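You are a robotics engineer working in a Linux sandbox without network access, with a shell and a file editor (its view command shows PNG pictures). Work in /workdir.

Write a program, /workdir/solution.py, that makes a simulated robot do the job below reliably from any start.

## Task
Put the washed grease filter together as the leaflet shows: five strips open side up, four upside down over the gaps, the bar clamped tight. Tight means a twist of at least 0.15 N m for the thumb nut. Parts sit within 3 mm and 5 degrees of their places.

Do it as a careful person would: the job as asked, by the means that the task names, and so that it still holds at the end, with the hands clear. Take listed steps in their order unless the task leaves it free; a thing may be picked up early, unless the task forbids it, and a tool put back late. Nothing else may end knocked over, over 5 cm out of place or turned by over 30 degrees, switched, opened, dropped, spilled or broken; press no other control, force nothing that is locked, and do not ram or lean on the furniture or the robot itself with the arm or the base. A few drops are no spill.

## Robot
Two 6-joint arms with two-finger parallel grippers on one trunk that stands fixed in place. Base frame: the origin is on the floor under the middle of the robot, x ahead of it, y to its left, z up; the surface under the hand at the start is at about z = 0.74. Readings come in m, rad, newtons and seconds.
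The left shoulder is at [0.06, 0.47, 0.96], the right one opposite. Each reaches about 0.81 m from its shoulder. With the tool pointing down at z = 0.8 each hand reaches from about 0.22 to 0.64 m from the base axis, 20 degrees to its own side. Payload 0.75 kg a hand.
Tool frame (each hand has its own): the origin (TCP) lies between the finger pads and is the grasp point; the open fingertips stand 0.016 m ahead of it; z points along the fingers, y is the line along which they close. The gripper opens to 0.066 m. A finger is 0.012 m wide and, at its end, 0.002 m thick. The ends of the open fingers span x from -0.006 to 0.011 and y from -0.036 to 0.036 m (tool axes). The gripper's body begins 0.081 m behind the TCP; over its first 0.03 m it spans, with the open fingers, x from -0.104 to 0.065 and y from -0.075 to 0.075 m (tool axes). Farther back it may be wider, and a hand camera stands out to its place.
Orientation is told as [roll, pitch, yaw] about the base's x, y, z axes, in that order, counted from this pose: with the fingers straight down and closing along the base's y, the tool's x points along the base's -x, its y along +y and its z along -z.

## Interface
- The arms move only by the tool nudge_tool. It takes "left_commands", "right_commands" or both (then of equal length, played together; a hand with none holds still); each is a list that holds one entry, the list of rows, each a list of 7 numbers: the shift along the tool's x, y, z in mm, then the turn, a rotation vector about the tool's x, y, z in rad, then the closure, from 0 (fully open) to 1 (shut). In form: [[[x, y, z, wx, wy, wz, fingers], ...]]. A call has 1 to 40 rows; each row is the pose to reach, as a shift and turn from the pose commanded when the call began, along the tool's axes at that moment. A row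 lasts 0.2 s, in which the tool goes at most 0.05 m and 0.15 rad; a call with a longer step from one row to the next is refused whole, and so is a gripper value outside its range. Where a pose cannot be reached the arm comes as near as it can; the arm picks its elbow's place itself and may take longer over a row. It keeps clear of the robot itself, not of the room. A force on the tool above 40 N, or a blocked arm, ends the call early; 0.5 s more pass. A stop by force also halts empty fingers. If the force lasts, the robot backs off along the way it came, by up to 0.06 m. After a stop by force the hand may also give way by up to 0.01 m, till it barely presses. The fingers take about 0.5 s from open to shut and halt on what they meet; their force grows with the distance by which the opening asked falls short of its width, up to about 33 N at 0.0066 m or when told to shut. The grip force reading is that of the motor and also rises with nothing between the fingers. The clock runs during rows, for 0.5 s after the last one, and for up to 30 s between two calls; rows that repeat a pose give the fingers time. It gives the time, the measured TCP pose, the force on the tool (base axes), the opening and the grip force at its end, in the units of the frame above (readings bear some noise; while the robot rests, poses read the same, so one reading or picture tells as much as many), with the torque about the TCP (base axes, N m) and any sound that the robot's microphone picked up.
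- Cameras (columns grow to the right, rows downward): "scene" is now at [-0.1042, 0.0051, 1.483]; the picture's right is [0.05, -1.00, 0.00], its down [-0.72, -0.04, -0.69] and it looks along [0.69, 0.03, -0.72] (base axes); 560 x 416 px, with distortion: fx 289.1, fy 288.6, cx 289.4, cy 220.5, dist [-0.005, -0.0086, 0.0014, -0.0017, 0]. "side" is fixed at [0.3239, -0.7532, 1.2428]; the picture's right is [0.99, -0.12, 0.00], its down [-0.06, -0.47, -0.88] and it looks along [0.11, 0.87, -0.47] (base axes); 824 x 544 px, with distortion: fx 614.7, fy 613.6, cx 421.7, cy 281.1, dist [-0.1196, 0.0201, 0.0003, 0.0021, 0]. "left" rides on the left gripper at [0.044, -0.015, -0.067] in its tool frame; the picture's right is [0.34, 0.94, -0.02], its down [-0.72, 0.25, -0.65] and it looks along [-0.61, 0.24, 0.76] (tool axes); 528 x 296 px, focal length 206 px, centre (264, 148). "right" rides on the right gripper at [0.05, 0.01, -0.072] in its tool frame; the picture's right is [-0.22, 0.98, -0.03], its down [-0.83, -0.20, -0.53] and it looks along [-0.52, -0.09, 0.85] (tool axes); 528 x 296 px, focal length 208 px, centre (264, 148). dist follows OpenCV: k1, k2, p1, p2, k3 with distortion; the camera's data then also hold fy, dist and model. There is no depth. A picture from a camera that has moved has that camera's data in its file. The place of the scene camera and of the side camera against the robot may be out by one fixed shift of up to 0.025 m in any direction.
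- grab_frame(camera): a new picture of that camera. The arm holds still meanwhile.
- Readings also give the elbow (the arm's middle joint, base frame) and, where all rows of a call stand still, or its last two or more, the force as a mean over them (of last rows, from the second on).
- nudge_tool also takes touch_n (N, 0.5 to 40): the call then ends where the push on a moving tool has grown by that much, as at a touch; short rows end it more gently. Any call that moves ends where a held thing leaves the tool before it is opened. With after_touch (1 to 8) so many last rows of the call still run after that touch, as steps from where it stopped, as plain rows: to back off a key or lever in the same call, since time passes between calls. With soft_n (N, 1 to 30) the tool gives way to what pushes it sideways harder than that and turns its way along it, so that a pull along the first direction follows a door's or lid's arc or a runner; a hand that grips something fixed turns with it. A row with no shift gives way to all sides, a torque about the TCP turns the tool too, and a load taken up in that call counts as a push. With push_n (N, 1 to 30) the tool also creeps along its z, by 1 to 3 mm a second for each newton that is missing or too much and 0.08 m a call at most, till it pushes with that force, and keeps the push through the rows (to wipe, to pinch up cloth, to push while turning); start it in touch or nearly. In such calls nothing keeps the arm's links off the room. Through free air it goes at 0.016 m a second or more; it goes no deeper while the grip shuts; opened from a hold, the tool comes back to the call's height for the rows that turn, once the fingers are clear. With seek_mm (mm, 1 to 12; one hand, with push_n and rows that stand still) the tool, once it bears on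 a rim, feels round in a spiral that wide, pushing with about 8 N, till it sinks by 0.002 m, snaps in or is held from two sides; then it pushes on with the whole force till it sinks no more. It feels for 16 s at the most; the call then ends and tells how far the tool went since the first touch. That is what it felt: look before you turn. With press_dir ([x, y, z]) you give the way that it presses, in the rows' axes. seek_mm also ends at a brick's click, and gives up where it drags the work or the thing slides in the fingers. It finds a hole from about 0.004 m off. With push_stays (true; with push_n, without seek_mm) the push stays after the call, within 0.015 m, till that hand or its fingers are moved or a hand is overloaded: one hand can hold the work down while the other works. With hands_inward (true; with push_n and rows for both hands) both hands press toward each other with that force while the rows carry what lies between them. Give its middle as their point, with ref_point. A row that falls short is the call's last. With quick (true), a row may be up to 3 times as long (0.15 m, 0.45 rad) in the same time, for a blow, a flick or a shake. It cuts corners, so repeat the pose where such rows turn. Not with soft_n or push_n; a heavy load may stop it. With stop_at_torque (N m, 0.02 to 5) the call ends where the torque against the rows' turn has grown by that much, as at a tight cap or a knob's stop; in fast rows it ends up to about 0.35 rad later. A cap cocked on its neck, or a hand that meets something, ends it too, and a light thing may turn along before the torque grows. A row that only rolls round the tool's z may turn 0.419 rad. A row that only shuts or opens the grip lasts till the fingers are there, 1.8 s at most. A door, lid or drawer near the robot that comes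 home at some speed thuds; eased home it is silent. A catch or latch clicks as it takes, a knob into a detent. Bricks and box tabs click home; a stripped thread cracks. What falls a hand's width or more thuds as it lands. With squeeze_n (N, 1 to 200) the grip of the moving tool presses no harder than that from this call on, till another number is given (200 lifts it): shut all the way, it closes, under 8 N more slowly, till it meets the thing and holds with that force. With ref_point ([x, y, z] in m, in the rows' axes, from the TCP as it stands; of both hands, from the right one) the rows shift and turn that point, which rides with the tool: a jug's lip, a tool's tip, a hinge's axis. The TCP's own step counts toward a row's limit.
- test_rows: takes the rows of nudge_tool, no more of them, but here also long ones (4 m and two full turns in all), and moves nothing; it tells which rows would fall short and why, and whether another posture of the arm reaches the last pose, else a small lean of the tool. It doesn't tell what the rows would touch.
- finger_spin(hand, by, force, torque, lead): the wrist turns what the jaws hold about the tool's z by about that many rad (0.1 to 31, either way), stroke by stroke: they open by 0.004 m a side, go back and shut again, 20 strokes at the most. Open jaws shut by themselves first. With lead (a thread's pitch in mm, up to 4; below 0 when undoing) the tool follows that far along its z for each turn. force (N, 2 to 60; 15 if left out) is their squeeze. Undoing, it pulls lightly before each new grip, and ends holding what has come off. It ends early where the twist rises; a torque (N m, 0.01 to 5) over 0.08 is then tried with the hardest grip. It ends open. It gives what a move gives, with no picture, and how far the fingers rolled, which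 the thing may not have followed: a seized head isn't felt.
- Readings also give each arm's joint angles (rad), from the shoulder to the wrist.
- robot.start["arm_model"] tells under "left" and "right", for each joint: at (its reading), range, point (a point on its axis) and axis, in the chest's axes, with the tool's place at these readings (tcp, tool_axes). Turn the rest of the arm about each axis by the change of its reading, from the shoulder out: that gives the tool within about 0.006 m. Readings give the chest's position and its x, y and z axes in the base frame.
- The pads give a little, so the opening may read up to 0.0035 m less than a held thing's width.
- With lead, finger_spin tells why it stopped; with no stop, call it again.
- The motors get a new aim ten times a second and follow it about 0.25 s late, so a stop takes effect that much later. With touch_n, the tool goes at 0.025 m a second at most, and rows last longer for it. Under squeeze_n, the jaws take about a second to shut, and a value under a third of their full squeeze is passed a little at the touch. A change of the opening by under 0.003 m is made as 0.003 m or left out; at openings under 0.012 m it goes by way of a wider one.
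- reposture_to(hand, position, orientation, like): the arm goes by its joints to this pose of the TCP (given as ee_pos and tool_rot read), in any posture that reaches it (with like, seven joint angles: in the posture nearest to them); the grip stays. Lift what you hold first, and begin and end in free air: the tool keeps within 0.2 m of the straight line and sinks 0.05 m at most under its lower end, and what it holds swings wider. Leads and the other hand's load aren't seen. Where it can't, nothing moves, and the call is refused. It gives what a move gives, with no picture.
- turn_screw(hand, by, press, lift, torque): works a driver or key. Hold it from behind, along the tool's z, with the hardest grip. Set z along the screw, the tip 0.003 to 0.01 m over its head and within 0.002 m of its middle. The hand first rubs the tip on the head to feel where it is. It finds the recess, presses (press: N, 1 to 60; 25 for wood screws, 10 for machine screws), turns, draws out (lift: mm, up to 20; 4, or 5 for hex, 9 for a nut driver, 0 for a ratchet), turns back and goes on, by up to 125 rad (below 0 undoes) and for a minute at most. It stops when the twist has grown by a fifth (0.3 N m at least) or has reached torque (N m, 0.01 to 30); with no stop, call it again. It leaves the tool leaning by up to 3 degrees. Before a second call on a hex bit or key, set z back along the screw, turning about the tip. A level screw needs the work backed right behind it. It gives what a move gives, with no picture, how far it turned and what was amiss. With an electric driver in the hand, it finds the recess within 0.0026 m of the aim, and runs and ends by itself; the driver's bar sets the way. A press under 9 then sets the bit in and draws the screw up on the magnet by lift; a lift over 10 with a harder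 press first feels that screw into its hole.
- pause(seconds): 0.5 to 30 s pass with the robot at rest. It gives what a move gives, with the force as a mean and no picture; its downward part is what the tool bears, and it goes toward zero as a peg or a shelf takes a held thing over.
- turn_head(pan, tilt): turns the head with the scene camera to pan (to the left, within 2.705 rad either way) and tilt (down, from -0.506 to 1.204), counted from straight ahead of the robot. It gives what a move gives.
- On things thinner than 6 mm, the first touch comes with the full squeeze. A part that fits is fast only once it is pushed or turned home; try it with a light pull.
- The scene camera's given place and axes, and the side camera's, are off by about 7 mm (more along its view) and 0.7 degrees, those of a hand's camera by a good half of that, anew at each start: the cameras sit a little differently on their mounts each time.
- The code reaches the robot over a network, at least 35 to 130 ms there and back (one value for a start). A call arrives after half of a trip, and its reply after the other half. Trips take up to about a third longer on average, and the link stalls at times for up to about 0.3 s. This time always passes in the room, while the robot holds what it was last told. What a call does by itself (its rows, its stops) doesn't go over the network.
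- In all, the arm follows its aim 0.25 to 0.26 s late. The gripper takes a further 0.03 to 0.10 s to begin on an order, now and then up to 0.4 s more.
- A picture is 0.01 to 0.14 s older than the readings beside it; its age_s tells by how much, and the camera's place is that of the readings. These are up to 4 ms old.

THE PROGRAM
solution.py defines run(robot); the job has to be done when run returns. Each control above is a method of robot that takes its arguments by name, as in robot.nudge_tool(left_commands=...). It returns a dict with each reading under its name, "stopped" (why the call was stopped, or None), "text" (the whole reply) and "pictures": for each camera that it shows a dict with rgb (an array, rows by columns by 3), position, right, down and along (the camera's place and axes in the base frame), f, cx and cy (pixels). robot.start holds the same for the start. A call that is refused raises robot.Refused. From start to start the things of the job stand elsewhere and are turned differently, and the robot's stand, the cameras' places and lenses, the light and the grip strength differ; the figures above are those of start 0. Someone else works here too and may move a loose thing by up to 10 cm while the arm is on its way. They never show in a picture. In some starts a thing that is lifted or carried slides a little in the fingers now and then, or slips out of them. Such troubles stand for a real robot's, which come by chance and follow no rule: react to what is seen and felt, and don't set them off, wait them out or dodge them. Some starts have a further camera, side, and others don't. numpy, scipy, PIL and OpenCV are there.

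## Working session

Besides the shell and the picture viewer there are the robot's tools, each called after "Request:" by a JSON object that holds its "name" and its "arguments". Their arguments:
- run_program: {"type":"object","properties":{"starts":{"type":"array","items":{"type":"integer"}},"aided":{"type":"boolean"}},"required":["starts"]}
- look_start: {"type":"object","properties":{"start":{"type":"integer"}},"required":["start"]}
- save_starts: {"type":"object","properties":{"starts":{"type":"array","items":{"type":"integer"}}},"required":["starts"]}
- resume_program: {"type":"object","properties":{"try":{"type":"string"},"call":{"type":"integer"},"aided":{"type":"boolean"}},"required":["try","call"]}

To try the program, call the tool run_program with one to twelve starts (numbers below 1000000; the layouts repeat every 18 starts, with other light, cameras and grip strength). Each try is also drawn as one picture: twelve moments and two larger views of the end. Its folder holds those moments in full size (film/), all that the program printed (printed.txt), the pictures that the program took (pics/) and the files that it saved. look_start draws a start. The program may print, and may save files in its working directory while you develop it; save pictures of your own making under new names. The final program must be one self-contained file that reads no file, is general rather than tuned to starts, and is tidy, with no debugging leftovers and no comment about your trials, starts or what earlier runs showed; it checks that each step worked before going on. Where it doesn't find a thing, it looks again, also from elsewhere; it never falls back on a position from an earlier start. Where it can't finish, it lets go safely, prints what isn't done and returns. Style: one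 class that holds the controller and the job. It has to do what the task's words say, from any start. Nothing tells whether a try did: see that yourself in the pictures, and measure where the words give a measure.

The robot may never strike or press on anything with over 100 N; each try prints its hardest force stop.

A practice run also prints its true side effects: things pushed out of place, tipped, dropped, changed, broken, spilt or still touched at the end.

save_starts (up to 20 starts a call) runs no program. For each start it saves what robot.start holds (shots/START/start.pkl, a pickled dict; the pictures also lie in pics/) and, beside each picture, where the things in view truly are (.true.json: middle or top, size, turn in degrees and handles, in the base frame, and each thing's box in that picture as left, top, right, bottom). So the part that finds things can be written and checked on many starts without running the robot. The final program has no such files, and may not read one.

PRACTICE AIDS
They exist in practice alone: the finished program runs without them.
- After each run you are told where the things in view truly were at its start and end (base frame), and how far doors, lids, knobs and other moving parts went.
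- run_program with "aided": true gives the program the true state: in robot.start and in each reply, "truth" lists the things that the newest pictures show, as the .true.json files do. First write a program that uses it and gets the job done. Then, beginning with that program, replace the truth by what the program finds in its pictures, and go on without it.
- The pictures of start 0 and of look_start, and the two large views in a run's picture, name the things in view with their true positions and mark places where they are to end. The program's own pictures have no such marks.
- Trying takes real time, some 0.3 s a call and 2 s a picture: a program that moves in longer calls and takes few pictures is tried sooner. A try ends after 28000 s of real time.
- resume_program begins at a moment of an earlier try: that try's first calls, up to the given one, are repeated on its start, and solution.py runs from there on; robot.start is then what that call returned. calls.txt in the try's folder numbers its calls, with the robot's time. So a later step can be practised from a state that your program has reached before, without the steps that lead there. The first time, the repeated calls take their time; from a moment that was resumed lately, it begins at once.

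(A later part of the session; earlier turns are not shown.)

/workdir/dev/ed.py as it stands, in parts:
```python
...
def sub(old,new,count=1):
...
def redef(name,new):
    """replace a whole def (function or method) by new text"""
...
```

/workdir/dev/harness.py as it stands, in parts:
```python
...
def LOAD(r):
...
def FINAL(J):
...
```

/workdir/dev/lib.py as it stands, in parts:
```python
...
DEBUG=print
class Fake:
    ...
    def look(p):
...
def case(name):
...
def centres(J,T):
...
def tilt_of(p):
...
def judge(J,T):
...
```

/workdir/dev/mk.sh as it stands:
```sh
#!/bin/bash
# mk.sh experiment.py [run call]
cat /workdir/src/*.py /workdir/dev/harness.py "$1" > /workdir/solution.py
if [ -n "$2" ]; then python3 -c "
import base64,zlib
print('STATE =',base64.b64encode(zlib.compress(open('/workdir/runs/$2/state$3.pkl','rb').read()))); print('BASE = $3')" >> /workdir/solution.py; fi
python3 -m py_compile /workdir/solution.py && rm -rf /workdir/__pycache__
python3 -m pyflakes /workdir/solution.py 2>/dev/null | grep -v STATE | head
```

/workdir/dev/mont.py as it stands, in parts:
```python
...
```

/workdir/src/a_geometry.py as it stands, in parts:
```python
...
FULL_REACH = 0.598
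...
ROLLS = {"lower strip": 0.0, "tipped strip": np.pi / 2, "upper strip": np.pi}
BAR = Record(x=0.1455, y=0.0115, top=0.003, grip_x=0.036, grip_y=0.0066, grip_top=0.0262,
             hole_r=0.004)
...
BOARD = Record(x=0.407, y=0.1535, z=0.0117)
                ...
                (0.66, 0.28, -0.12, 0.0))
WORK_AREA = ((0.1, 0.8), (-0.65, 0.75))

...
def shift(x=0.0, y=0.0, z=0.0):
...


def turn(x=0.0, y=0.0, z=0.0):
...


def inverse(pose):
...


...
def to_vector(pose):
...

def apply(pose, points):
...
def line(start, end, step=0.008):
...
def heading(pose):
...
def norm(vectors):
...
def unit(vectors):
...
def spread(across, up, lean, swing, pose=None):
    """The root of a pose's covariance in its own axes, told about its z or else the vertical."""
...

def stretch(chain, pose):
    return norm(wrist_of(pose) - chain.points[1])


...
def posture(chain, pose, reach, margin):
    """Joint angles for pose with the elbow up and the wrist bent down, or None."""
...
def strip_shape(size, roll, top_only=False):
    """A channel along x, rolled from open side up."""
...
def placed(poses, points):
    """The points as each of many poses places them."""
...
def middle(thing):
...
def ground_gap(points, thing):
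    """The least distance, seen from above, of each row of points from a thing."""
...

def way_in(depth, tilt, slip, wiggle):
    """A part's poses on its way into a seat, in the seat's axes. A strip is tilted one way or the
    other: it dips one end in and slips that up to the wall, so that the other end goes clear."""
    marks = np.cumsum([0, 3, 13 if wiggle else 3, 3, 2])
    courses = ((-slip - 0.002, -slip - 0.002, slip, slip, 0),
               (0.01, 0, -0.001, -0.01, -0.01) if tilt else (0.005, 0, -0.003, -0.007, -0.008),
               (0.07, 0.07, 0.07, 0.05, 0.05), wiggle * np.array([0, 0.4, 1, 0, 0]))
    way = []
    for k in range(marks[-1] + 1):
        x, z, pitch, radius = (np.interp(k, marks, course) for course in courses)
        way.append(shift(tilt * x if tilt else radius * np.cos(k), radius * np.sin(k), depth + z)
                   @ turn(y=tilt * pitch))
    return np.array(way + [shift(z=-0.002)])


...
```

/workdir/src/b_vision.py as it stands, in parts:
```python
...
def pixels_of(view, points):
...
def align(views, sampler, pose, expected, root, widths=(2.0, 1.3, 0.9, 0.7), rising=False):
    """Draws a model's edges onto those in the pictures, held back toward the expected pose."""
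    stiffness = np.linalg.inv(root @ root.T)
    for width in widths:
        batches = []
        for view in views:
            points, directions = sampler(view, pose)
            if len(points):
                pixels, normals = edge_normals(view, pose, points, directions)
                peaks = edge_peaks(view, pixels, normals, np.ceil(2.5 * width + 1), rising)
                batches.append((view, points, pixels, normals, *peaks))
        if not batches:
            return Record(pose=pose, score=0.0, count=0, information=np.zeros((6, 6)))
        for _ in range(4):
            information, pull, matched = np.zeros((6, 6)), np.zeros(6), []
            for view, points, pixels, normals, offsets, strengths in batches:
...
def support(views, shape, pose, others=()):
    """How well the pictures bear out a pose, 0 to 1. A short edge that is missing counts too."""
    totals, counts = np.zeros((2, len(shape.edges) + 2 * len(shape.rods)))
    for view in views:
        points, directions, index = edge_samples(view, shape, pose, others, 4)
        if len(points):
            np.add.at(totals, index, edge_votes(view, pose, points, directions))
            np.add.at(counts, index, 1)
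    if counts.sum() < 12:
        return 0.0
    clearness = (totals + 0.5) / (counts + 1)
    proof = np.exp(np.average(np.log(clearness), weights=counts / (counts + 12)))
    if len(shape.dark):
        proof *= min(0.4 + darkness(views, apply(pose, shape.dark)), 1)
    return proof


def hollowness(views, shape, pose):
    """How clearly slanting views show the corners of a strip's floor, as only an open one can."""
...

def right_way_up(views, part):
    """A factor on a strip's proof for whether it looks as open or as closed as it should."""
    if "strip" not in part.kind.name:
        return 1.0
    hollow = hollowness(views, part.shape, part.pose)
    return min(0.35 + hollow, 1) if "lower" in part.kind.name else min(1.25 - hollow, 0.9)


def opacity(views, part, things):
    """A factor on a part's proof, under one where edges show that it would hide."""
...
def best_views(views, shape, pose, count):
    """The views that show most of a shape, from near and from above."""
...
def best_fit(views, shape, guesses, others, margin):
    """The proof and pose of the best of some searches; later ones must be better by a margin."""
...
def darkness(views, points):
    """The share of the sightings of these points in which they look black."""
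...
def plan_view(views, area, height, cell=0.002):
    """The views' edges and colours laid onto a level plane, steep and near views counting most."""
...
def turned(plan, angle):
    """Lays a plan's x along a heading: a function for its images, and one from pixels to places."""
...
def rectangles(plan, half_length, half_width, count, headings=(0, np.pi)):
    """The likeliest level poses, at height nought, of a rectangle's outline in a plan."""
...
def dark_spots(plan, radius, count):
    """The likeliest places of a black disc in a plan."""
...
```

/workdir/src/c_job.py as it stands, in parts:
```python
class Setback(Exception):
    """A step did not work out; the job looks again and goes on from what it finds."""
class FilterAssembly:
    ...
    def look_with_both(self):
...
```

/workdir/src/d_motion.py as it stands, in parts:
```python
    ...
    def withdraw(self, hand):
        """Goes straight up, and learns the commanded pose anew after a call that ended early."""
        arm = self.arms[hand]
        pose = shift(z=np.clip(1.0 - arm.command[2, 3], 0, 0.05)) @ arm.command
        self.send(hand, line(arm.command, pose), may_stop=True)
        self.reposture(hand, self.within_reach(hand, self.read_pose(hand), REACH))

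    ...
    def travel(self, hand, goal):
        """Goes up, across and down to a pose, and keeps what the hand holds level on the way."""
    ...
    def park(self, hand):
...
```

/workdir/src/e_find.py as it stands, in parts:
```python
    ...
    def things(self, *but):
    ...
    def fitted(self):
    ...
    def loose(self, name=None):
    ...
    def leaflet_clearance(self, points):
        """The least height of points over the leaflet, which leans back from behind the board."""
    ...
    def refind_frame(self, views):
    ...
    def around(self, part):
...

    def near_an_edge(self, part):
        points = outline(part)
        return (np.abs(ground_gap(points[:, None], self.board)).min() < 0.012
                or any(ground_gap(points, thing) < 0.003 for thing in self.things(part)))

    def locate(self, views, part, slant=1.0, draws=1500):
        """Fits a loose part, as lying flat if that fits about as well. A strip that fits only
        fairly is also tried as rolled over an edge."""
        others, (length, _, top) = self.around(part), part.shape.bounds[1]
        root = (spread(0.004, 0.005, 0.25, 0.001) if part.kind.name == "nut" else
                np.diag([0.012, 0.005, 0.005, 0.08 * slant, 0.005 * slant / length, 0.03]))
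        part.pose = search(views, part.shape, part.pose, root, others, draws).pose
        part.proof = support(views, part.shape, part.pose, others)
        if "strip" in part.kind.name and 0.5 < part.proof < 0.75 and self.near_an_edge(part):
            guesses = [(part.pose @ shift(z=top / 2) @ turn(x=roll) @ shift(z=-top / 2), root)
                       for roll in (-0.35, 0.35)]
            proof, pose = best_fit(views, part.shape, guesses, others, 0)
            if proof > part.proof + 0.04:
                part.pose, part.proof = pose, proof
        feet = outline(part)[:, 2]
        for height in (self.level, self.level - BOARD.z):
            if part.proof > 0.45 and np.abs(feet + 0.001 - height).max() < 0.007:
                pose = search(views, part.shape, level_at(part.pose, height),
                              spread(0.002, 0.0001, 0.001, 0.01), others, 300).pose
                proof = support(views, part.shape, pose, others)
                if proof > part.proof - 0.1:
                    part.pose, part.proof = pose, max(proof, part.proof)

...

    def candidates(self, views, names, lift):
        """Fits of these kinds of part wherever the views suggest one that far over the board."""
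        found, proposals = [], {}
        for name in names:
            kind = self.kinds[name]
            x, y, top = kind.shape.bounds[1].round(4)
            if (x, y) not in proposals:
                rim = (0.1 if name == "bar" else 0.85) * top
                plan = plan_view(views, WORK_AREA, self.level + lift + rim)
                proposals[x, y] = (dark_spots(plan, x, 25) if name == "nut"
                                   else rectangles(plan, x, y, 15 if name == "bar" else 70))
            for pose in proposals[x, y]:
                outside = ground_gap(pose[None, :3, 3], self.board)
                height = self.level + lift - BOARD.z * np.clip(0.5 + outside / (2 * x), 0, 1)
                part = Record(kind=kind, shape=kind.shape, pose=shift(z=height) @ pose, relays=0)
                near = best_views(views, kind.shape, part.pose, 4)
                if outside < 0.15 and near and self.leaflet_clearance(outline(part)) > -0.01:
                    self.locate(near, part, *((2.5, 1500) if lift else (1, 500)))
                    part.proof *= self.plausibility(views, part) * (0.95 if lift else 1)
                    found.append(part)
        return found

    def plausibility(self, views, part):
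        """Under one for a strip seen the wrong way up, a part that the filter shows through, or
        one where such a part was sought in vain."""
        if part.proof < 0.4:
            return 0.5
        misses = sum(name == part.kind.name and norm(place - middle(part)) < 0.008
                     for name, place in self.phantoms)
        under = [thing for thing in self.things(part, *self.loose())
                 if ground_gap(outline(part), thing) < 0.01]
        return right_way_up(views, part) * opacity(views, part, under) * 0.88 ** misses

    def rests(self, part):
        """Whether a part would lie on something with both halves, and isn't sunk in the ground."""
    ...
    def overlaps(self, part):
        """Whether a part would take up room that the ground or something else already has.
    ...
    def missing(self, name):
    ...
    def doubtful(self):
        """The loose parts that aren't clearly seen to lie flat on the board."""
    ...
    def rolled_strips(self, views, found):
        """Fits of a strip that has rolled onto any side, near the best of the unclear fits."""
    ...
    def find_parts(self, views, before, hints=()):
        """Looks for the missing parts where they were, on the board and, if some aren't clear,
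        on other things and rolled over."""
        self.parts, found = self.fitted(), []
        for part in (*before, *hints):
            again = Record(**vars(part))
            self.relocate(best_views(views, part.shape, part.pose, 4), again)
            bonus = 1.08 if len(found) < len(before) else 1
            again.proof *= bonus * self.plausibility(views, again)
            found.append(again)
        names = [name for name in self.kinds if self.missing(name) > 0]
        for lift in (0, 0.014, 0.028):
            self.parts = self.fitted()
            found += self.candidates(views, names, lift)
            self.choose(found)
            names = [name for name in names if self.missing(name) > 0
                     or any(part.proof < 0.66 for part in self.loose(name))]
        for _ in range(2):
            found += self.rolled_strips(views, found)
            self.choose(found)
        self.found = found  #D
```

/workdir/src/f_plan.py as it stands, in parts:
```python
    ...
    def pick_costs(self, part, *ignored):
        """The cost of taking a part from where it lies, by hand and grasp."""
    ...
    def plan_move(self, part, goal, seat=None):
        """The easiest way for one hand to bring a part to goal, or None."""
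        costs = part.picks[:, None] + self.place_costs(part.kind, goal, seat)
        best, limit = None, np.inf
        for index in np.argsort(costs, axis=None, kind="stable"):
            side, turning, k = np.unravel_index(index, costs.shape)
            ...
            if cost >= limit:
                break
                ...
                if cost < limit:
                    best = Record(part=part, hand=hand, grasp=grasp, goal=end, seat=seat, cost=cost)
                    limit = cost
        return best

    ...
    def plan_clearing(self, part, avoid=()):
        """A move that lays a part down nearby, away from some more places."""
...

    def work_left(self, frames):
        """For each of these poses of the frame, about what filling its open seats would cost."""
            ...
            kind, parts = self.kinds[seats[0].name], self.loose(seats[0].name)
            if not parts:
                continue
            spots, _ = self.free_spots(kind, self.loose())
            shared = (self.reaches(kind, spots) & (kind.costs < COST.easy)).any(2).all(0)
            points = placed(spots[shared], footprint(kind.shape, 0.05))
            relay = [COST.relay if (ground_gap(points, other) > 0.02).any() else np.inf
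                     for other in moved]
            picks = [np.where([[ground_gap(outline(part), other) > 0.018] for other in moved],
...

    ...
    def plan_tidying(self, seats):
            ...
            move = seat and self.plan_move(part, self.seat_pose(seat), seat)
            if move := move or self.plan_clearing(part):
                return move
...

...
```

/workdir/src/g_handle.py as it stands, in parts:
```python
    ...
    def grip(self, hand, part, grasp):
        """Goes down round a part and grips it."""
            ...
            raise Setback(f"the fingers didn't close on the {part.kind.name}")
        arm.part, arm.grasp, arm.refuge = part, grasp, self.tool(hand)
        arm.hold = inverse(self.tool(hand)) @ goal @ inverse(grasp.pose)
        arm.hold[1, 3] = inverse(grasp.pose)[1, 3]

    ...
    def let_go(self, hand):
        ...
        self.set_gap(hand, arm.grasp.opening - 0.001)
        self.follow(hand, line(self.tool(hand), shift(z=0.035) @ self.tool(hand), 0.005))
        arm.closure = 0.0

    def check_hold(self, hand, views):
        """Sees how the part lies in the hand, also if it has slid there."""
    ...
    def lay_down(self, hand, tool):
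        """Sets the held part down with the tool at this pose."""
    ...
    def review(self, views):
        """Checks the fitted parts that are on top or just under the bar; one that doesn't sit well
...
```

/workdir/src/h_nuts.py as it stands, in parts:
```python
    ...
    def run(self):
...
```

```bash
cd /workdir/dev && export OMP_NUM_THREADS=1 && cat > t23.py <<'E'
from lib import *
import lib; lib.DEBUG=lambda *a,**k:None
def one(name):
    J,V,T=case(name); t=time.process_time(); S=V[:int(os.environ.get('N',26))]
    J.refind_frame(S); J.review(best_views(S,J.frame.shape,J.frame.pose,5)); before=J.loose()
    J.find_parts(S,before); out=judge(J,T); s='%s %.0fs %s\n'%(name,time.process_time()-t,'; '.join(out))
    TT=[q for q in centres(J,T) if all(norm(middle(p)-q['centre'])>0.007+0.02*norm(middle(p)-middle(J.frame)) or abs(tilt_of(p)-q['tilt'])>10 for p in J.parts)]
    J.parts=J.things(J.frame,*J.doubtful())
    for q in TT:
        s+='  true %s %s in frame %s\n'%(q['name'],q['tilt'],(apply(inverse(J.frame.pose),q['centre'])*1000).round())
        c=[p for p in J.found if p.kind.name[-3:]==q['name'][-3:]]; c.sort(key=lambda p:norm(middle(p)-q['centre'])*1000+abs(tilt_of(p)-q['tilt'])*0.3)
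        for p in c[:3]+sorted([p for p in c if norm(middle(p)-q['centre'])<0.03],key=lambda p:-p.proof)[:3]:
            near=best_views(S,p.shape,p.pose,4)
            s+='     %s %.2f raw %.2f way %.2f op %.2f e%s %.0f rest %d over %d\n'%(p.kind.name[0],p.proof,support(near,p.shape,p.pose,J.around(p)),right_way_up(S,p),opacity(S,p,[J.frame]+J.fitted()),((middle(p)-q['centre'])*1000).round(),tilt_of(p),J.rests(p),J.overlaps(p))
    return s
if __name__=='__main__':
    from multiprocessing import Pool
    for s in Pool(2).imap(one,sys.argv[1:]): print(s,flush=True,end='')
E
python3 t23.py 027_10_0641 027_11_0343 027_12_0612 027_13_0310 027_8_0781 027_0_0603
```

```text
027_10_0641 128s BAD u 0.63 e[-1, -3, 0] 105/90; MISS rip 90
  true baffle strip 90 in frame [-95.  -0.  21.]
     t 0.34 raw 0.78 way 0.49 op 0.92 e[-1.  1. -1.] 90 rest 1 over 0
     t 0.32 raw 0.78 way 0.47 op 0.92 e[-1.  1. -1.] 90 rest 1 over 0
     t 0.34 raw 0.78 way 0.51 op 0.92 e[-1.  1. -1.] 89 rest 1 over 0
     t 0.63 raw 0.81 way 0.83 op 1.00 e[-2.  3. -0.] 82 rest 1 over 0
     u 0.63 raw 0.73 way 0.90 op 1.00 e[-1. -3. -0.] 105 rest 1 over 0
     u 0.59 raw 0.82 way 0.90 op 0.80 e[-4. 20.  1.] 161 rest 1 over 1
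027_11_0343 134s BAD u 0.54 e[-2, -11, 8] 158/0; MISS rip 0
  true baffle strip 0 in frame [-242.   21.    9.]
     l 0.40 raw 0.76 way 0.54 op 1.00 e[ 14. -40.  -1.] 0 rest 1 over 1
     l 0.40 raw 0.76 way 0.54 op 1.00 e[ 14. -40.  -1.] 0 rest 1 over 1
     l 0.39 raw 0.77 way 0.54 op 1.00 e[ 14. -40.  -1.] 0 rest 1 over 1
     u 0.46 raw 0.65 way 0.74 op 1.00 e[ 1.  3. 15.] 169 rest 0 over 0
     u 0.40 raw 0.64 way 0.65 op 1.00 e[ 3.  2. 24.] 166 rest 0 over 0
     u 0.25 raw 0.73 way 0.32 op 1.00 e[ 2. -1. -1.] 180 rest 1 over 0
027_12_0612 133s BAD u 0.52 e[-3, 18, 0] 148/90; MISS rip 90
  true baffle strip 90 in frame [-101.   -2.   21.]
     u 0.41 raw 0.60 way 0.90 op 0.80 e[-5.  8. -7.] 127 rest 0 over 1
     u 0.44 raw 0.71 way 0.65 op 1.00 e[-1.  2.  5.] 159 rest 1 over 0
     u 0.44 raw 0.62 way 0.90 op 0.84 e[-4. -0. -3.] 166 rest 0 over 1
     u 0.52 raw 0.82 way 0.89 op 0.73 e[-3. 18. -0.] 148 rest 1 over 0
     u 0.52 raw 0.83 way 0.89 op 0.72 e[-3. 18. -0.] 148 rest 1 over 0
     u 0.51 raw 0.83 way 0.89 op 0.72 e[-3. 18. -0.] 148 rest 1 over 0
027_13_0310 113s BAD u 0.54 e[-1, -6, 34] 178/0; MISS rip 0
  true baffle strip 0 in frame [-385.   -1.    8.]
     t 0.69 raw 0.80 way 0.90 op 1.00 e[  7. -32.  -7.] 5 rest 0 over 1
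     t 0.69 raw 0.80 way 0.90 op 1.00 e[  7. -32.  -7.] 5 rest 0 over 1
     t 0.34 raw 0.54 way 0.63 op 1.00 e[ 1. -8. -2.] 90 rest 0 over 1
     t 0.52 raw 0.70 way 0.78 op 1.00 e[  6. -24.  -7.] 109 rest 0 over 1
     t 0.52 raw 0.70 way 0.78 op 1.00 e[  6. -24.  -7.] 109 rest 0 over 1
     t 0.47 raw 0.57 way 0.85 op 1.00 e[ 0. -9.  7.] 90 rest 1 over 0
027_8_0781 11s MISS nut 33
  true thumb nut 33 in frame [-108.  -16.   36.]
     n 0.42 raw 0.45 way 1.00 op 1.00 e[ 1. -2. -4.] 8 rest 1 over 0
     n 0.43 raw 0.45 way 1.00 op 1.00 e[ 1. -1. -5.] 1 rest 1 over 0
     n 0.44 raw 0.44 way 1.00 op 1.00 e[  6.   3. -27.] 2 rest 1 over 1
     n 0.44 raw 0.44 way 1.00 op 1.00 e[  6.   3. -27.] 2 rest 1 over 1
     n 0.43 raw 0.45 way 1.00 op 1.00 e[ 1. -1. -5.] 1 rest 1 over 0
     n 0.42 raw 0.45 way 1.00 op 1.00 e[ 1. -2. -4.] 8 rest 1 over 0
027_0_0603 17s MISS bar 11
  true clamp bar 11 in frame [166.  12.  32.]
     b 0.10 raw 0.18 way 1.00 op 0.58 e[-18. -31.   7.] 11 rest 1 over 0
     b 0.08 raw 0.24 way 1.00 op 1.00 e[  43. -114.  -16.] 7 rest 1 over 1
     b 0.06 raw 0.26 way 1.00 op 1.00 e[ -12. -124.  -14.] 20 rest 0 over 1
```

```bash
cd /workdir/dev && export OMP_NUM_THREADS=1 && cat > t24.py <<'E'
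from lib import *
import lib; lib.DEBUG=lambda *a,**k:None
J,V,T=case('027_0_0603'); S=V[:26]; J.refind_frame(S); J.parts=J.fitted()
q=[t for t in centres(J,T) if t['name']=='clamp bar'][0]; k=J.kinds['bar']; x,y,top=k.shape.bounds[1]
print(q)
for lift in (0.014,0.028):
    plan=plan_view(S,WORK_AREA,J.level+lift+0.1*top)
    P=[('long',i,p) for i,p in enumerate(rectangles(plan,x,y,70))]
    plan=plan_view(S,WORK_AREA,J.level+lift+0.85*top); plan.field*=cv2.erode(plan.colour[...,0],np.ones((5,5)))<45
    P+=[('grip',i,p) for i,p in enumerate(rectangles(plan,J.size*BAR.grip_x,J.size*BAR.grip_y,40))]
    for tag,i,p in P:
        p=shift(z=J.level+lift)@p; near=best_views(S,k.shape,p,4)
        if norm(p[:2,3]-q['centre'][:2])<0.04:
            part=Record(kind=k,shape=k.shape,pose=p); d=darkness(near,apply(p,k.shape.dark)); J.locate(near,part,2.5)
            print(lift,tag,i,((p[:2,3]-q['centre'][:2])*1000).round(),round(np.degrees(heading(p))),'dark %.2f'%d,'-> %.2f'%part.proof,((middle(part)-q['centre'])*1000).round(),round(tilt_of(part)))
import cProfile,pstats
J,V,T=case('027_12_0612'); S=V[:26]; J.refind_frame(S); J.review(best_views(S,J.frame.shape,J.frame.pose,5))
cProfile.run('J.find_parts(S,J.loose())','/tmp/prof'); pstats.Stats('/tmp/prof').sort_stats('cumtime').print_stats(28)
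J.parts=J.things(J.frame,*J.doubtful()); q=[t for t in centres(J,T) if t['tilt']==90][0]
for p in [p for p in sorted(J.found,key=lambda p:-p.proof) if p.kind.name in ROLLS and not J.overlaps(p)][:14]: print(p.kind.name[0],[a is p for a in J.found].index(True),'%.2f'%p.proof,((middle(p)-q['centre'])*1000).round(),round(tilt_of(p)),J.rests(p))
E
python3 t24.py | cut -c1-150
```

```text
{'name': 'clamp bar', 'centre': array([0.42, 0.09, 0.78]), 'size': [0.262, 0.021, 0.025], 'yaw': 141.0, 'tilt': 11, 'foot_top_z': [0.752, 0.816]}
0.014 long 27 [ 2. -0.] 143 dark 1.00 -> 0.81 [-1.  1.  1.] 10
0.014 grip 5 [-1.  1.] 141 dark 1.00 -> 0.81 [-1.  1.  1.] 10
0.014 grip 13 [-2.  1.] 127 dark 1.00 -> 0.34 [-0. -2. -7.] 14
0.014 grip 16 [3. 8.] 156 dark 0.89 -> 0.52 [ 3.  2. -8.] 11
0.028 long 42 [ 4. -5.] 142 dark 1.00 -> 0.81 [-1.  1.  2.] 10
0.028 grip 5 [0. 3.] 141 dark 1.00 -> 0.81 [-1.  1.  2.] 10
0.028 grip 11 [-3. -1.] 156 dark 1.00 -> 0.42 [-2.  2.  8.] 10
0.028 grip 25 [4. 6.] 127 dark 0.75 -> 0.31 [-2. -2.  4.] 17
Tue Jan  5 04:22:39 2027    /tmp/prof

         47220518 function calls (47220510 primitive calls) in 134.728 seconds

   Ordered by: cumulative time
   List reduced from 285 to 28 due to restriction <28>

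   ncalls  tottime  percall  cumtime  percall filename:lineno(function)
        1    0.000    0.000  134.728  134.728 {built-in method builtins.exec}
        1    0.000    0.000  134.728  134.728 <string>:1(<module>)
        1    0.001    0.001  134.727  134.727 core:1498(find_parts)
      447    0.035    0.000  114.089    0.255 core:1321(locate)
     1103   10.135    0.009  109.060    0.099 core:726(search)
        2    0.010    0.005   70.548   35.274 core:1478(rolled_strips)
     2206    0.021    0.000   60.748    0.028 core:648(refine)
        3    0.014    0.005   60.741   20.247 core:1378(candidates)
     2206    5.271    0.002   60.727    0.028 core:614(align)
      238    0.013    0.000   48.900    0.205 core:757(best_fit)
    46674    4.686    0.000   33.437    0.001 core:566(edge_samples)
    35264    0.084    0.000   24.068    0.001 core:649(sampler)
   287054    9.815    0.000   20.775    0.000 core:550(hidden)
   342732   16.711    0.000   16.711    0.000 core:498(project)
    21841   14.437    0.001   14.437    0.001 {GaussianBlur}
  2371418   12.959    0.000   12.959    0.000 {method 'reduce' of 'numpy.ufunc' objects}
    42013    4.231    0.000   11.420    0.000 core:598(edge_peaks)
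   155160    0.685    0.000    9.906    0.000 core:507(read)
   155160    9.222    0.000    9.222    0.000 {remap}
        5    2.410    0.482    6.394    1.279 core:793(plan_view)
      447    0.009    0.000    6.168    0.014 core:1400(plausibility)
     1103    0.051    0.000    5.287    0.005 core:663(support)
        4    0.275    0.069    4.924    1.231 core:850(rectangles)
   722650    2.476    0.000    4.892    0.000 core:83(inverse)
      353    0.097    0.000    4.536    0.013 core:702(opacity)
    35296    1.330    0.000    4.278    0.000 core:91(to_vector)
  1036632    4.058    0.000    4.184    0.000 core:95(apply)


u 0 0.86 [ -16. -150.  -13.] 180 True
u 2 0.85 [ -37. -204.  -13.] 180 True
u 3 0.84 [ -27. -252.  -13.] 180 True
u 191 0.52 [-3. 18. -0.] 148 True
u 176 0.52 [-3. 18. -0.] 148 True
u 104 0.51 [-3. 18. -0.] 148 True
u 166 0.51 [-3. 18. -0.] 148 True
u 168 0.51 [-6. -4. 17.] 158 True
u 212 0.51 [ -38. -203.   14.] 151 True
u 105 0.50 [-2. 18. -0.] 148 True
u 224 0.50 [ -38. -208.    2.] 163 True
u 97 0.47 [-3. -1. -1.] 177 True
u 113 0.44 [-1.  2.  5.] 159 True
u 67 0.41 [-300. -452.  -20.] 178 True
```

```bash
cd /workdir/dev && export OMP_NUM_THREADS=1 && python3 - <<'E'
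from ed import *
sub('''        """Fits a loose part, as lying flat if that fits about as well. A strip that fits only
        fairly is also tried as rolled over an edge."""''','''        """Fits a loose part, as lying flat if that fits about as well."""''')
sub('''        others, (length, _, top) = self.around(part), part.shape.bounds[1]
''','''        others, length = self.around(part), part.shape.bounds[1, 0]
''')
sub('''        if "strip" in part.kind.name and 0.5 < part.proof < 0.75 and self.near_an_edge(part):
            guesses = [(part.pose @ shift(z=top / 2) @ turn(x=roll) @ shift(z=-top / 2), root)
                       for roll in (-0.35, 0.35)]
            proof, pose = best_fit(views, part.shape, guesses, others, 0)
            if proof > part.proof + 0.04:
                part.pose, part.proof = pose, proof
''','')
redef('near_an_edge','')
redef('right_way_up','''
def right_way_up(views, part):
    """A factor on a strip's proof for whether it looks as open or as closed as it should."""
    if part.kind.name == "lower strip":
        return min(0.35 + hollowness(views, part.shape, part.pose), 1)
    if part.kind.name == "upper strip":
        return min(1.25 - hollowness(views, part.shape, part.pose), 0.9)
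    return 1.0
''')
redef('candidates','''
    def candidates(self, views, names, lift):
        """Fits of these kinds of part wherever the views suggest one that far over the board."""
        found, proposals = [], {}
        for name in names:
            kind = self.kinds[name]
            x, y, top = kind.shape.bounds[1].round(4)
            if (x, y) not in proposals:
                rim = (0.1 if name == "bar" else 0.85) * top
                plan = plan_view(views, WORK_AREA, self.level + lift + rim)
                proposals[x, y] = dark_spots(plan, x, 25) if x == y else rectangles(plan, x, y, 70)
            for pose in proposals[x, y]:
                outside = ground_gap(pose[None, :3, 3], self.board)
                height = self.level + lift - BOARD.z * np.clip(0.5 + outside / (2 * x), 0, 1)
                part = Record(kind=kind, shape=kind.shape, pose=shift(z=height) @ pose, relays=0)
                near = best_views(views, kind.shape, part.pose, 4)
                if (outside < 0.15 and near and self.leaflet_clearance(middle(part)[None]) > -0.01
                        and darkness(near, apply(part.pose, kind.shape.dark)) > 0.2):
                    self.locate(near, part, *((2.5, 1500) if lift else (1, 500)))
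                    part.proof *= self.plausibility(views, part) * (0.95 if lift else 1)
                    found.append(part)
        return found
''')
sub('''proposals[x, y] = dark_spots(plan, x, 25) if x == y else rectangles(plan, x, y, 70)''','''proposals[x, y] = (dark_spots(plan, x, 25) if name == "nut"
                                   else rectangles(plan, x, y, 70))''')
sub('''    for view in views:
        pixels = pixels_of(view, points)
        shades''','''    for view in views if len(points) else ():
        pixels = pixels_of(view, points)
        shades''')
sub('''    if len(shape.dark):
        proof *= min(0.4 + darkness(views, apply(pose, shape.dark)), 1)
    return proof
''','''    return proof * min(0.4 + darkness(views, apply(pose, shape.dark)), 1)
''')
redef('rolled_strips','''
    def hunches(self, found, family):
        """The best few fits, each at a place of its own, for the missing parts of a family."""
        hunches = []
        for part in sorted(found, key=lambda part: -part.proof):
            if (family in part.kind.name and len(hunches) < min(3 * self.missing(family), 5)
                    and all(norm(middle(part) - middle(other)) > 0.015
                            for other in hunches + self.loose()) and not self.overlaps(part)):
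                hunches.append(part)
        return hunches

    def tumbled(self, views, found):
        """Fits of strips rolled onto any side and of nuts that lean, near the unclear fits."""
        self.parts, guesses, fits = self.things(self.frame, *self.doubtful()), [], []
        sides = [(name, 0) for name in ROLLS] + [("tipped strip", np.pi)]
        for hunch, (name, flip), roll, aside in itertools.product(
                self.hunches(found, "strip"), sides, (-0.5, 0, 0.5), (-0.011, 0, 0.011)):
            move = turn(y=-hunch.pose[2, 0]) @ shift(y=aside) @ turn(x=roll) @ turn(z=flip)
            guesses.append((hunch, name, strip_shape(self.size, ROLLS[name]), move))
        for hunch, angle in itertools.product(self.hunches(found, "nut"), range(6)):
            guesses.append((hunch, "nut", hunch.shape, turn(z=angle) @ turn(y=0.55)))
        for hunch, name, shape, move in guesses:
            pose = shift(*middle(hunch)) @ turn(z=heading(hunch.pose)) @ move
            part = Record(kind=self.kinds[name], shape=shape, relays=0,
                          pose=pose @ shift(*-shape.bounds.mean(0)))
            self.locate(best_views(views, hunch.shape, hunch.pose, 4), part, 1.5)
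            part.proof *= 0.93 * self.plausibility(views, part)
            fits.append(part)
        return fits
''')
sub("found += self.rolled_strips(views, found)","found += self.tumbled(views, found)")
sub('''        if part.proof < 0.4:
            return 0.5
''','''        if part.proof < 0.35 or part.pose[2, 2] < 0.65:
            return 0.5
''')
sub('''        names = [name for name in self.kinds if self.missing(name) > 0]
''','''        names = [name for name in self.kinds if self.missing(name.split()[-1]) > 0]
''')
E
timeout 570 python3 t23.py 027_10_0641 027_11_0343 027_12_0612 027_13_0310 027_8_0781 027_0_0603 027_10_0802 027_3_1062 027_3_1394
```

```text
027_10_0641 105s ok t 0.77 89/90
027_11_0343 73s 
027_12_0612 117s ok t 0.76 89/90
027_13_0310 66s 
027_8_0781 14s ok n 0.54 34/33
027_0_0603 11s ok b 0.69 9/11
027_10_0802 112s ok t 0.75 90/90
027_3_1062 86s ok n 0.71 23/22; BAD t 0.73 e[-1, -6, 6] 61/0; MISS rip 150
  true baffle strip 150 in frame [27. -1. 19.]
     u 0.56 raw 0.70 way 0.85 op 1.00 e[ 0. -1. -1.] 151 rest 1 over 0
     u 0.56 raw 0.70 way 0.86 op 1.00 e[ 0. -0. -1.] 152 rest 1 over 0
     u 0.43 raw 0.78 way 0.58 op 0.93 e[-1.  3.  4.] 171 rest 1 over 0
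     l 0.77 raw 0.77 way 1.00 op 1.00 e[ 2. 10. -3.] 3 rest 1 over 1
     t 0.73 raw 0.70 way 1.00 op 0.97 e[ 1. 11. -2.] 61 rest 1 over 0
     t 0.71 raw 0.79 way 1.00 op 0.97 e[ 0. 10. -0.] 60 rest 1 over 0
027_3_1394 98s ok u 0.84 155/150; ok u 0.73 152/152; ok n 0.71 23/21
```

```bash
cd /workdir/dev && export OMP_NUM_THREADS=1 && python3 - <<'E'
from ed import *
sub('''            part.proof *= 0.93 * self.plausibility(views, part)
''','''            part.proof = support(best_views(views, shape, part.pose, 8), shape, part.pose,
                                 self.around(part))
            part.proof *= self.plausibility(views, part)
''')
sub('''        return min(1.25 - hollowness(views, part.shape, part.pose), 0.9)
    return 1.0
''','''        return min(1.25 - hollowness(views, part.shape, part.pose), 0.9)
    return 0.9 if part.kind.name == "tipped strip" else 1.0
''')
E
timeout 570 python3 t23.py 027_10_0641  027_12_0612 027_8_0781  027_3_1062 027_3_1394;  N=30 timeout 570 python3 t23.py 027_3_1062 027_3_1394
```

```text
027_10_0641 117s ok t 0.72 90/90
027_12_0612 125s ok t 0.70 88/90
027_8_0781 14s ok n 0.59 34/33
027_3_1062 90s ok n 0.71 23/22; ok u 0.60 151/150
027_3_1394 100s ok u 0.84 155/150; ok u 0.73 152/152; ok n 0.71 23/21
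027_3_1062 85s ok n 0.77 23/22; ok u 0.65 150/150
027_3_1394 94s ok u 0.83 155/150; ok u 0.77 152/152; ok n 0.76 23/21
```

```bash
cd /workdir/dev && export OMP_NUM_THREADS=1 && diff -q ../solution.py sol_026.py; ps aux | grep -c "python3 t"; ls ../cases | sed 's/.*\(.\)\.pkl/\1/' | sort | uniq -c; (nohup python3 t18.py '*f.' '*d.' '*s.' > /tmp/b1.txt 2>&1 &) ; sed -n '/def locate/,/def relocate/p;/def plausibility/,$p' ../src/e_find.py
```

```text
1
     70 d
     44 f
     41 s
    def locate(self, views, part, slant=1.0, draws=1500):
        """Fits a loose part, as lying flat if that fits about as well."""
        others, length = self.around(part), part.shape.bounds[1, 0]
        root = (spread(0.004, 0.005, 0.25, 0.001) if part.kind.name == "nut" else
                np.diag([0.012, 0.005, 0.005, 0.08 * slant, 0.005 * slant / length, 0.03]))
        part.pose = search(views, part.shape, part.pose, root, others, draws).pose
        part.proof = support(views, part.shape, part.pose, others)
        feet = outline(part)[:, 2]
        for height in (self.level, self.level - BOARD.z):
            if part.proof > 0.45 and np.abs(feet + 0.001 - height).max() < 0.007:
                pose = search(views, part.shape, level_at(part.pose, height),
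                              spread(0.002, 0.0001, 0.001, 0.01), others, 300).pose
                proof = support(views, part.shape, pose, others)
                if proof > part.proof - 0.1:
                    part.pose, part.proof = pose, max(proof, part.proof)

    def relocate(self, views, part):
    def plausibility(self, views, part):
        """Under one for a strip seen the wrong way up, a part that the filter shows through, or
        one where such a part was sought in vain."""
        if part.proof < 0.35 or part.pose[2, 2] < 0.65:
            return 0.5
        misses = sum(name == part.kind.name and norm(place - middle(part)) < 0.008
                     for name, place in self.phantoms)
        under = [thing for thing in self.things(part, *self.loose())
                 if ground_gap(outline(part), thing) < 0.01]
        return right_way_up(views, part) * opacity(views, part, under) * 0.88 ** misses

    def rests(self, part):
        """Whether a part would lie on something with both halves, and isn't sunk in the ground."""
        points = footprint(part.shape, 0.005) * (0.6 if part.kind.name == "nut" else 1)
        halves, points = np.outer((-1, 1), points[:, 0]) > -0.015, apply(part.pose, points)
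        ground = self.height_over_ground(points)
        gaps = np.min([ground] + [distances(points, thing.pose, self.bulk(thing))
                                  for thing in self.things(part)], axis=0)
        return ground.min() > -0.005 and all(gaps[half].min() < 0.0065 for half in halves)

    def overlaps(self, part):
        """Whether a part would take up room that the ground or something else already has.
        Strips that lie on different sides can reach into each other, but their walls can't cross."""
        core = apply(part.pose, lattice(part.shape.solids[0] if part.kind.name == "bar" else
                                        part.shape.bounds + [[0.003], [-0.003]], 0.006))
        for thing in self.things(part):
            share = (distances(core, thing.pose, self.bulk(thing)) < 0).mean()
            nested = len({thing.kind.name, part.kind.name} & set(ROLLS)) == 2
            if share > 0.1 and (not nested or share > 0.62 or walls_cross(part, thing)):
                return True
        return (self.height_over_ground(core) < -0.002).mean() > 0.1

    def bulk(self, thing):
        shape = thing.shape
        return shape.blocks if thing.kind.name in ("frame", "bar") else shape.bounds[None]

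    def missing(self, name):
        return (sum(name in seat.name for seat in self.seats)
                - sum(name in part.kind.name for part in self.parts))

    def doubtful(self):
        """The loose parts that aren't clearly seen to lie flat on the board."""
        return [part for part in self.loose() if part.proof < 0.66
                or np.ptp([*outline(part)[:, 2], self.level]) > 0.003]

    def take_stock(self):
        """Looks the whole work place over and lists the loose parts anew."""
        views = []
        for hand, side in HANDS.items():
            self.park(OTHER[hand])
            views += self.tour(hand, [(np.r_[x, side * y, self.level], (ahead, 0, 0.3), side * yaw)
                                      for x, y, ahead, yaw in SURVEY_VIEWS])
        self.refind_frame(views)
        if self.board is None:
            self.find_board(views)
        self.review(best_views(views, self.frame.shape, self.frame.pose, 5))
        before = self.loose()
        self.find_parts(views, before)
        doubtful = self.doubtful()
        DEBUG('stock', *['%s %.2f %s' % (p.kind.name[0], p.proof, ERR(self, p)) for p in self.loose()], sep='\n   ')  #D
        for part in sorted(doubtful, key=lambda part: part.pose[1, 3]):
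            hand = self.nearest_hand(part.pose)
            self.park(OTHER[hand])
            views += self.tour(hand, [(middle(part), aside * part.pose[:3, 1] + (0, 0, 0.18), 0.0)
                                      for aside in (-0.08, 0.08)])
        if doubtful:
            self.find_parts(views, before, self.loose())
            DEBUG('restock', *['%s %.2f %s' % (p.kind.name[0], p.proof, ERR(self, p)) for p in self.loose()], sep='\n   ')  #D

    def choose(self, found):
        """Takes the likeliest fits that can lie there together as the loose parts."""
        self.parts, waiting = self.fitted(), [part for part in found if part.proof > 0.5]
        while waiting := [part for part in waiting if self.missing(part.kind.name.split()[-1]) > 0
                          and not self.overlaps(part)]:
            waiting.sort(key=lambda part: part.proof * (1 if self.rests(part) else 0.72)
                         * (1 if self.missing(part.kind.name) > 0 else 0.88))
            self.parts.append(waiting.pop())

    def hunches(self, found, family):
        """The best few fits, each at a place of its own, for the missing parts of a family."""
        hunches = []
        for part in sorted(found, key=lambda part: -part.proof):
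            if (family in part.kind.name and len(hunches) < min(3 * self.missing(family), 5)
                    and all(norm(middle(part) - middle(other)) > 0.015
                            for other in hunches + self.loose()) and not self.overlaps(part)):
                hunches.append(part)
        return hunches

    def tumbled(self, views, found):
        """Fits of strips rolled onto any side and of nuts that lean, near the unclear fits."""
        self.parts, guesses, fits = self.things(self.frame, *self.doubtful()), [], []
        sides = [(name, 0) for name in ROLLS] + [("tipped strip", np.pi)]
        for hunch, (name, flip), roll, aside in itertools.product(
                self.hunches(found, "strip"), sides, (-0.5, 0, 0.5), (-0.011, 0, 0.011)):
            move = turn(y=-hunch.pose[2, 0]) @ shift(y=aside) @ turn(x=roll) @ turn(z=flip)
            guesses.append((hunch, name, strip_shape(self.size, ROLLS[name]), move))
        for hunch, angle in itertools.product(self.hunches(found, "nut"), range(6)):
            guesses.append((hunch, "nut", hunch.shape, turn(z=angle) @ turn(y=0.55)))
        for hunch, name, shape, move in guesses:
            pose = shift(*middle(hunch)) @ turn(z=heading(hunch.pose)) @ move
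            part = Record(kind=self.kinds[name], shape=shape, relays=0,
                          pose=pose @ shift(*-shape.bounds.mean(0)))
            self.locate(best_views(views, hunch.shape, hunch.pose, 4), part, 1.5)
            part.proof = support(best_views(views, shape, part.pose, 8), shape, part.pose,
                                 self.around(part))
            part.proof *= self.plausibility(views, part)
            fits.append(part)
        return fits

    def find_parts(self, views, before, hints=()):
        """Looks for the missing parts where they were, on the board and, if some aren't clear,
        on other things and rolled over."""
        self.parts, found = self.fitted(), []
        for part in (*before, *hints):
            again = Record(**vars(part))
            self.relocate(best_views(views, part.shape, part.pose, 4), again)
            bonus = 1.08 if len(found) < len(before) else 1
            again.proof *= bonus * self.plausibility(views, again)
            found.append(again)
        names = [name for name in self.kinds if self.missing(name.split()[-1]) > 0]
        for lift in (0, 0.014, 0.028):
            self.parts = self.fitted()
            found += self.candidates(views, names, lift)
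            self.choose(found)
            names = [name for name in names if self.missing(name) > 0
                     or any(part.proof < 0.66 for part in self.loose(name))]
        for _ in range(2):
            found += self.tumbled(views, found)
            self.choose(found)
        self.found = found  #D
```

```bash
cd /workdir/dev && export OMP_NUM_THREADS=1 && grep -c "def plan_turning" ../src/f_plan.py; wc -l /tmp/b1.txt; python3 - <<'E'
from ed import *
sub('''WORK_AREA = ''','''# Where the hands pass a strip between them: x, y and the height over the board.
MEETING = (0.39, 0.0, 0.11)
WORK_AREA = ''')
sub('''def stretch(chain''','''def backed_off(pose, distance):
    """A tool pose moved upward, but not along the line on which the fingers close."""
    return shift(*distance * unit((0, 0, 1) - pose[2, 1] * pose[:3, 1])) @ pose


def stretch(chain''')
sub('''        """Goes straight up, and learns''','''        """Backs off upward, and learns''')
sub("pose = shift(z=np.clip(1.0 - arm.command[2, 3], 0, 0.05)) @ arm.command","pose = backed_off(arm.command, np.clip(1.0 - arm.command[2, 3], 0, 0.05))")
sub("line(self.tool(hand), shift(z=0.035) @ self.tool(hand), 0.005)","line(self.tool(hand), backed_off(self.tool(hand), 0.035), 0.005)")
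sub('''                    best = Record(part=part, hand=hand, grasp=grasp, goal=end, seat=seat, cost=cost)
''','''                    best = Record(part=part, hand=hand, grasp=grasp, goal=end, seat=seat, cost=cost,
                                  onward=None)
''')
sub('''    def work_left(self''','''    def plan_turning(self, part):
        """For a strip that lies on a wrong side, a move that rolls it a quarter turn: it passes
        from one hand to the other while both lean inward, and the second lays it down."""
        if self.missing(part.kind.name) >= 0:
            return None
        tipped = self.kinds["tipped strip"]
        kind = self.kinds[max(ROLLS, key=self.missing)] if part.kind is tipped else tipped
        meeting, picks = shift(z=self.level) @ shift(*MEETING), self.pick_costs(part)
        sides, moves = np.array([[1], [-1]]), []
        for side, end, *flips in itertools.product((1, -1), (1, -1), (0, np.pi), (0, np.pi)):
            given, taken = (
                meeting @ turn(x=lean * np.pi / 4) @ turn(z=flip) @ shift(*-k.shape.bounds.mean(0))
                for k, lean, flip in zip((part.kind, kind), (-side, side), flips))
            if open_side(part.kind, given) @ open_side(kind, taken) < 0:
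                continue
            apart = keeps_to(part.kind, inverse(meeting) @ given, end) > 0.022
            part.picks = np.where((sides == side) & apart, picks, np.inf)
            if move := self.plan_move(part, given):
                end = np.sign((move.goal @ move.grasp.pose - meeting)[0, 3])
                apart = keeps_to(kind, inverse(meeting) @ taken, -end) > 0.04
                apart &= [grasp.width > 0.01 for grasp in kind.grasps]
                move.onward = self.plan_clearing(Record(
                    kind=kind, shape=kind.shape, pose=taken, relays=0,
                    picks=np.where((sides != side) & apart, kind.costs, np.inf)))
                moves += [move] * bool(move.onward)
        part.picks = picks
        return min(moves, key=lambda move: move.cost + 0.5 * move.onward.cost, default=None)

    def work_left(self''')
sub('''def way_in(''','''def open_side(kind, pose):
    return (pose @ turn(x=ROLLS[kind.name]))[:3, 2]


def keeps_to(kind, pose, end):
    """For each grasp of a part, how far the fingers and the hand stay out along x, or against it."""
    tools = [pose @ grasp.pose for grasp in kind.grasps]
    return (end * placed(tools, np.array([(0, 0, 0), (0, 0, -0.1)]))[..., 0]).min(1)


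def way_in(''')
sub("if move := move or self.plan_clearing(part):","if move := move or self.plan_turning(part) or self.plan_clearing(part):")
sub('''        if not parts:
            raise Setback(f"no loose''','''        if not parts:
            spare = [part for part in self.loose() if self.missing(part.kind.name) < 0]
            spare = self.loose("tipped strip") or spare
            for plan in (self.plan_turning, self.plan_clearing):
                if moves := list(filter(None, map(plan, spare))):
                    return min(moves, key=lambda move: move.cost)
            raise Setback(f"no loose''')
sub('''        arm.part, arm.grasp, arm.refuge = part, grasp, self.tool(hand)
''','''        arm.part, arm.grasp, arm.refuge = part, grasp, self.tool(hand)
        part.shape = part.kind.shape
''')
redef('relay','''
    def hand_over(self, move):
        """Passes the held strip to the other hand, in which it lies on another side."""
        giver, taker, strip = move.hand, move.onward.hand, move.onward.part
        grasp = Record(**{**vars(move.onward.grasp), "opening": move.onward.grasp.width + 0.014})
        self.park(taker)
        self.travel(giver, move.goal @ move.grasp.pose)
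        self.check_hold(giver, [self.look(giver)])
        strip.pose = move.part.pose @ inverse(move.goal) @ strip.pose
        self.travel(taker, backed_off(strip.pose @ grasp.pose, 0.06))
        guess = strip.pose, spread(0.002, 0.0015, 0.01, 0.02)
        proof, strip.pose = best_fit([self.look(taker)], strip.shape, [guess], (), 0)
        DEBUG('   taker %.2f' % proof, (to_vector(inverse(guess[0]) @ strip.pose) * 1000).round(1), ERR(self, strip))  #D
        if proof < 0.42:
            raise Setback("the strip to be turned isn't seen between the hands")
        self.grip(taker, strip, grasp)
        self.arms[taker].refuge = move.onward.goal @ grasp.pose
        self.parts = self.things(self.frame, move.part) + [strip]
        self.let_go(giver)
        self.park(giver)

    def relay(self, move):
        """Takes a part to another spot on the board, through both hands if it is to be turned."""
        self.grip(move.hand, move.part, move.grasp)
        if move.onward:
            self.hand_over(move)
            move = move.onward
        hand, part, arm = move.hand, move.part, self.arms[move.hand]
        arm.refuge = move.goal @ move.grasp.pose
        self.travel(hand, shift(z=0.055) @ arm.refuge)
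        self.check_hold(hand, self.look_with_both())
        tool = move.goal @ inverse(arm.hold)
        self.lay_down(hand, arm.refuge if self.posture(hand, tool, FULL_REACH) is None else tool)
        part.pose, part.relays = move.goal, part.relays + 1
''')
E
cat > t25.py <<'E'
from lib import *
import lib; lib.DEBUG=lambda *a,**k:None
for name in sys.argv[1:]:
    J,V,T=case(name); S=V[:26]; J.refind_frame(S); J.review(best_views(S,J.frame.shape,J.frame.pose,5)); J.find_parts(S,J.loose())
    for p in J.loose():
      while J.missing(p.kind.name)<0:
        t=time.process_time(); m=J.plan_turning(p); print(name,p.kind.name,'%.1fs'%(time.process_time()-t))
        if not m: print('  none', np.sort(p.picks,axis=None)[:5]); break
        for a,pose in ((m,m.goal),(m.onward,m.onward.part.pose)): print('  ',a.hand,a.part.kind.name,'cost %.1f lean %.2f'%(a.cost,a.grasp.lean),(pose@a.grasp.pose)[:3,3]*1000,J.posture(a.hand,pose@a.grasp.pose),a.goal[:3,3])
        q=m.onward.part; q.pose=m.onward.goal; J.parts=J.things(J.frame,p)+[q]; p=q
E
timeout 560 python3 t25.py 027_13_0310 027_10_0641; cat e3.py
```

```text
0
11 /tmp/b1.txt
027_13_0310 lower strip 0.6s
   right lower strip cost 1.9 lean 0.00 [422.31   1.34 886.47] [0.74 0.63 1.42 0.91 0.72 0.14] [0.39 0.01 0.86]
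   left tipped strip cost 2.9 lean -0.16 [347.94  12.1  879.06] [ 0.89  0.42  1.84  1.18  0.35 -0.07] [ 0.33 -0.05  0.76]
027_13_0310 tipped strip 0.9s
   left tipped strip cost 0.9 lean 0.00 [364.89  11.84 878.8 ] [0.8  0.5  1.69 1.05 0.6  0.  ] [ 0.39 -0.01  0.86]
   right upper strip cost 2.6 lean 0.00 [436.67  -9.08 876.05] [0.7  0.66 1.41 0.93 0.74 0.09] [ 0.5  -0.09  0.76]
027_10_0641 tipped strip 0.5s
   left tipped strip cost 2.7 lean 0.00 [422.82  12.02 884.35] [0.72 0.61 1.48 0.94 0.72 0.09] [ 0.39 -0.01  0.86]
   right upper strip cost 2.3 lean 0.00 [349.77  -9.18 881.51] [0.83 0.47 1.73 1.07 0.57 0.01] [ 0.39 -0.03  0.76]
MAX_SETBACKS=3
def main(r):
    J=LOAD(r); J.assemble()
```

```bash
cd /workdir && ls runs/027_start13/ runs/027_start10 | tr '\n' ' '; cat > dev/e3.py <<'E'
MAX_SETBACKS = 2
class _Stop(BaseException): pass
def main(r):
    J = LOAD(r); J.arms['left'].part = J.arms['right'].part = None
    plan = J.plan_next
    def first_turn():
        spare = [p for p in J.loose() if J.missing(p.kind.name) < 0]
        if not spare: raise _Stop
        return J.plan_turning(spare[0])
    J.plan_next = first_turn
    try: J.run()
    except _Stop: FINAL(J)
E
bash dev/mk.sh dev/e3.py 027_start13 310; sed -n 308,313p runs/027_start13/calls.txt | cut -c1-200; cat /tmp/b1.txt
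```

```text
runs/027_start10: cal.pkl calls.txt film film.png hold137.pkl hold163.pkl hold188.pkl hold213.pkl hold240.pkl hold284.pkl hold312.pkl hold334.pkl hold448.pkl hold626.pkl hold888.pkl hold910.pkl log.pkl pics printed.txt solution.py state1018.pkl state1023.pkl state1098.pkl state1107.pkl state1182.pkl state1193.pkl state122.pkl state147.pkl state174.pkl state198.pkl state223.pkl state252.pkl state268.pkl state299.pkl state316.pkl state353.pkl state366.pkl state433.pkl state452.pkl state463.pkl state529.pkl state542.pkl state613.pkl state630.pkl state641.pkl state712.pkl state718.pkl state790.pkl state802.pkl state874.pkl state892.pkl state926.pkl state942.pkl state947.pkl  runs/027_start13/: cal.pkl calls.txt film film.png hold128.pkl hold158.pkl hold186.pkl hold234.pkl hold265.pkl hold294.pkl log.pkl pics printed.txt solution.py state113.pkl state142.pkl state170.pkl state198.pkl state217.pkl state248.pkl state280.pkl state298.pkl state310.pkl state378.pkl state387.pkl state456.pkl state469.pkl state538.pkl state547.pkl state616.pkl state622.pkl state631.pkl 308 542.1 s nudge_tool
309 545.4 s nudge_tool
310 546.6 s nudge_tool
311 547.5 s nudge_tool
312 548.3 s nudge_tool
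313 549.0 s reposture_to
019_10_0000f 83s min 0.69 ok l 0.73 11/11
019_10_0189s 68s min 0.74 ok l 0.83 10/11
019_10_0722d 96s min 0.74 
019_13_0000f 35s min 0.68 
019_13_0125d 38s min 0.76 
019_15_0000f 68s min 0.68 ok l 0.79 5/5
019_15_0243s 74s min 0.73 ok l 0.84 7/5
019_2_0000f 94s min 0.62 
019_2_0265s 48s min 0.68 
019_2_0786d 17s min 0.64 
019_2_0912s 15s min 0.61 
019_3_0000f 73s min 0.60 ok l 0.77 4/7; BAD n 0.60 e[2, -1, -3] 0/26; MISS nut 26
019_3_0528s 72s min 0.67 ok n 0.67 21/24
019_4_0000f 47s min 0.73 
019_4_0260s 52s min 0.75 
019_5_0000f 40s min 0.75 
019_5_0282d 46s min 0.83 
019_5_0349s 45s min 0.81 
019_7_0000f 69s min 0.70 
```

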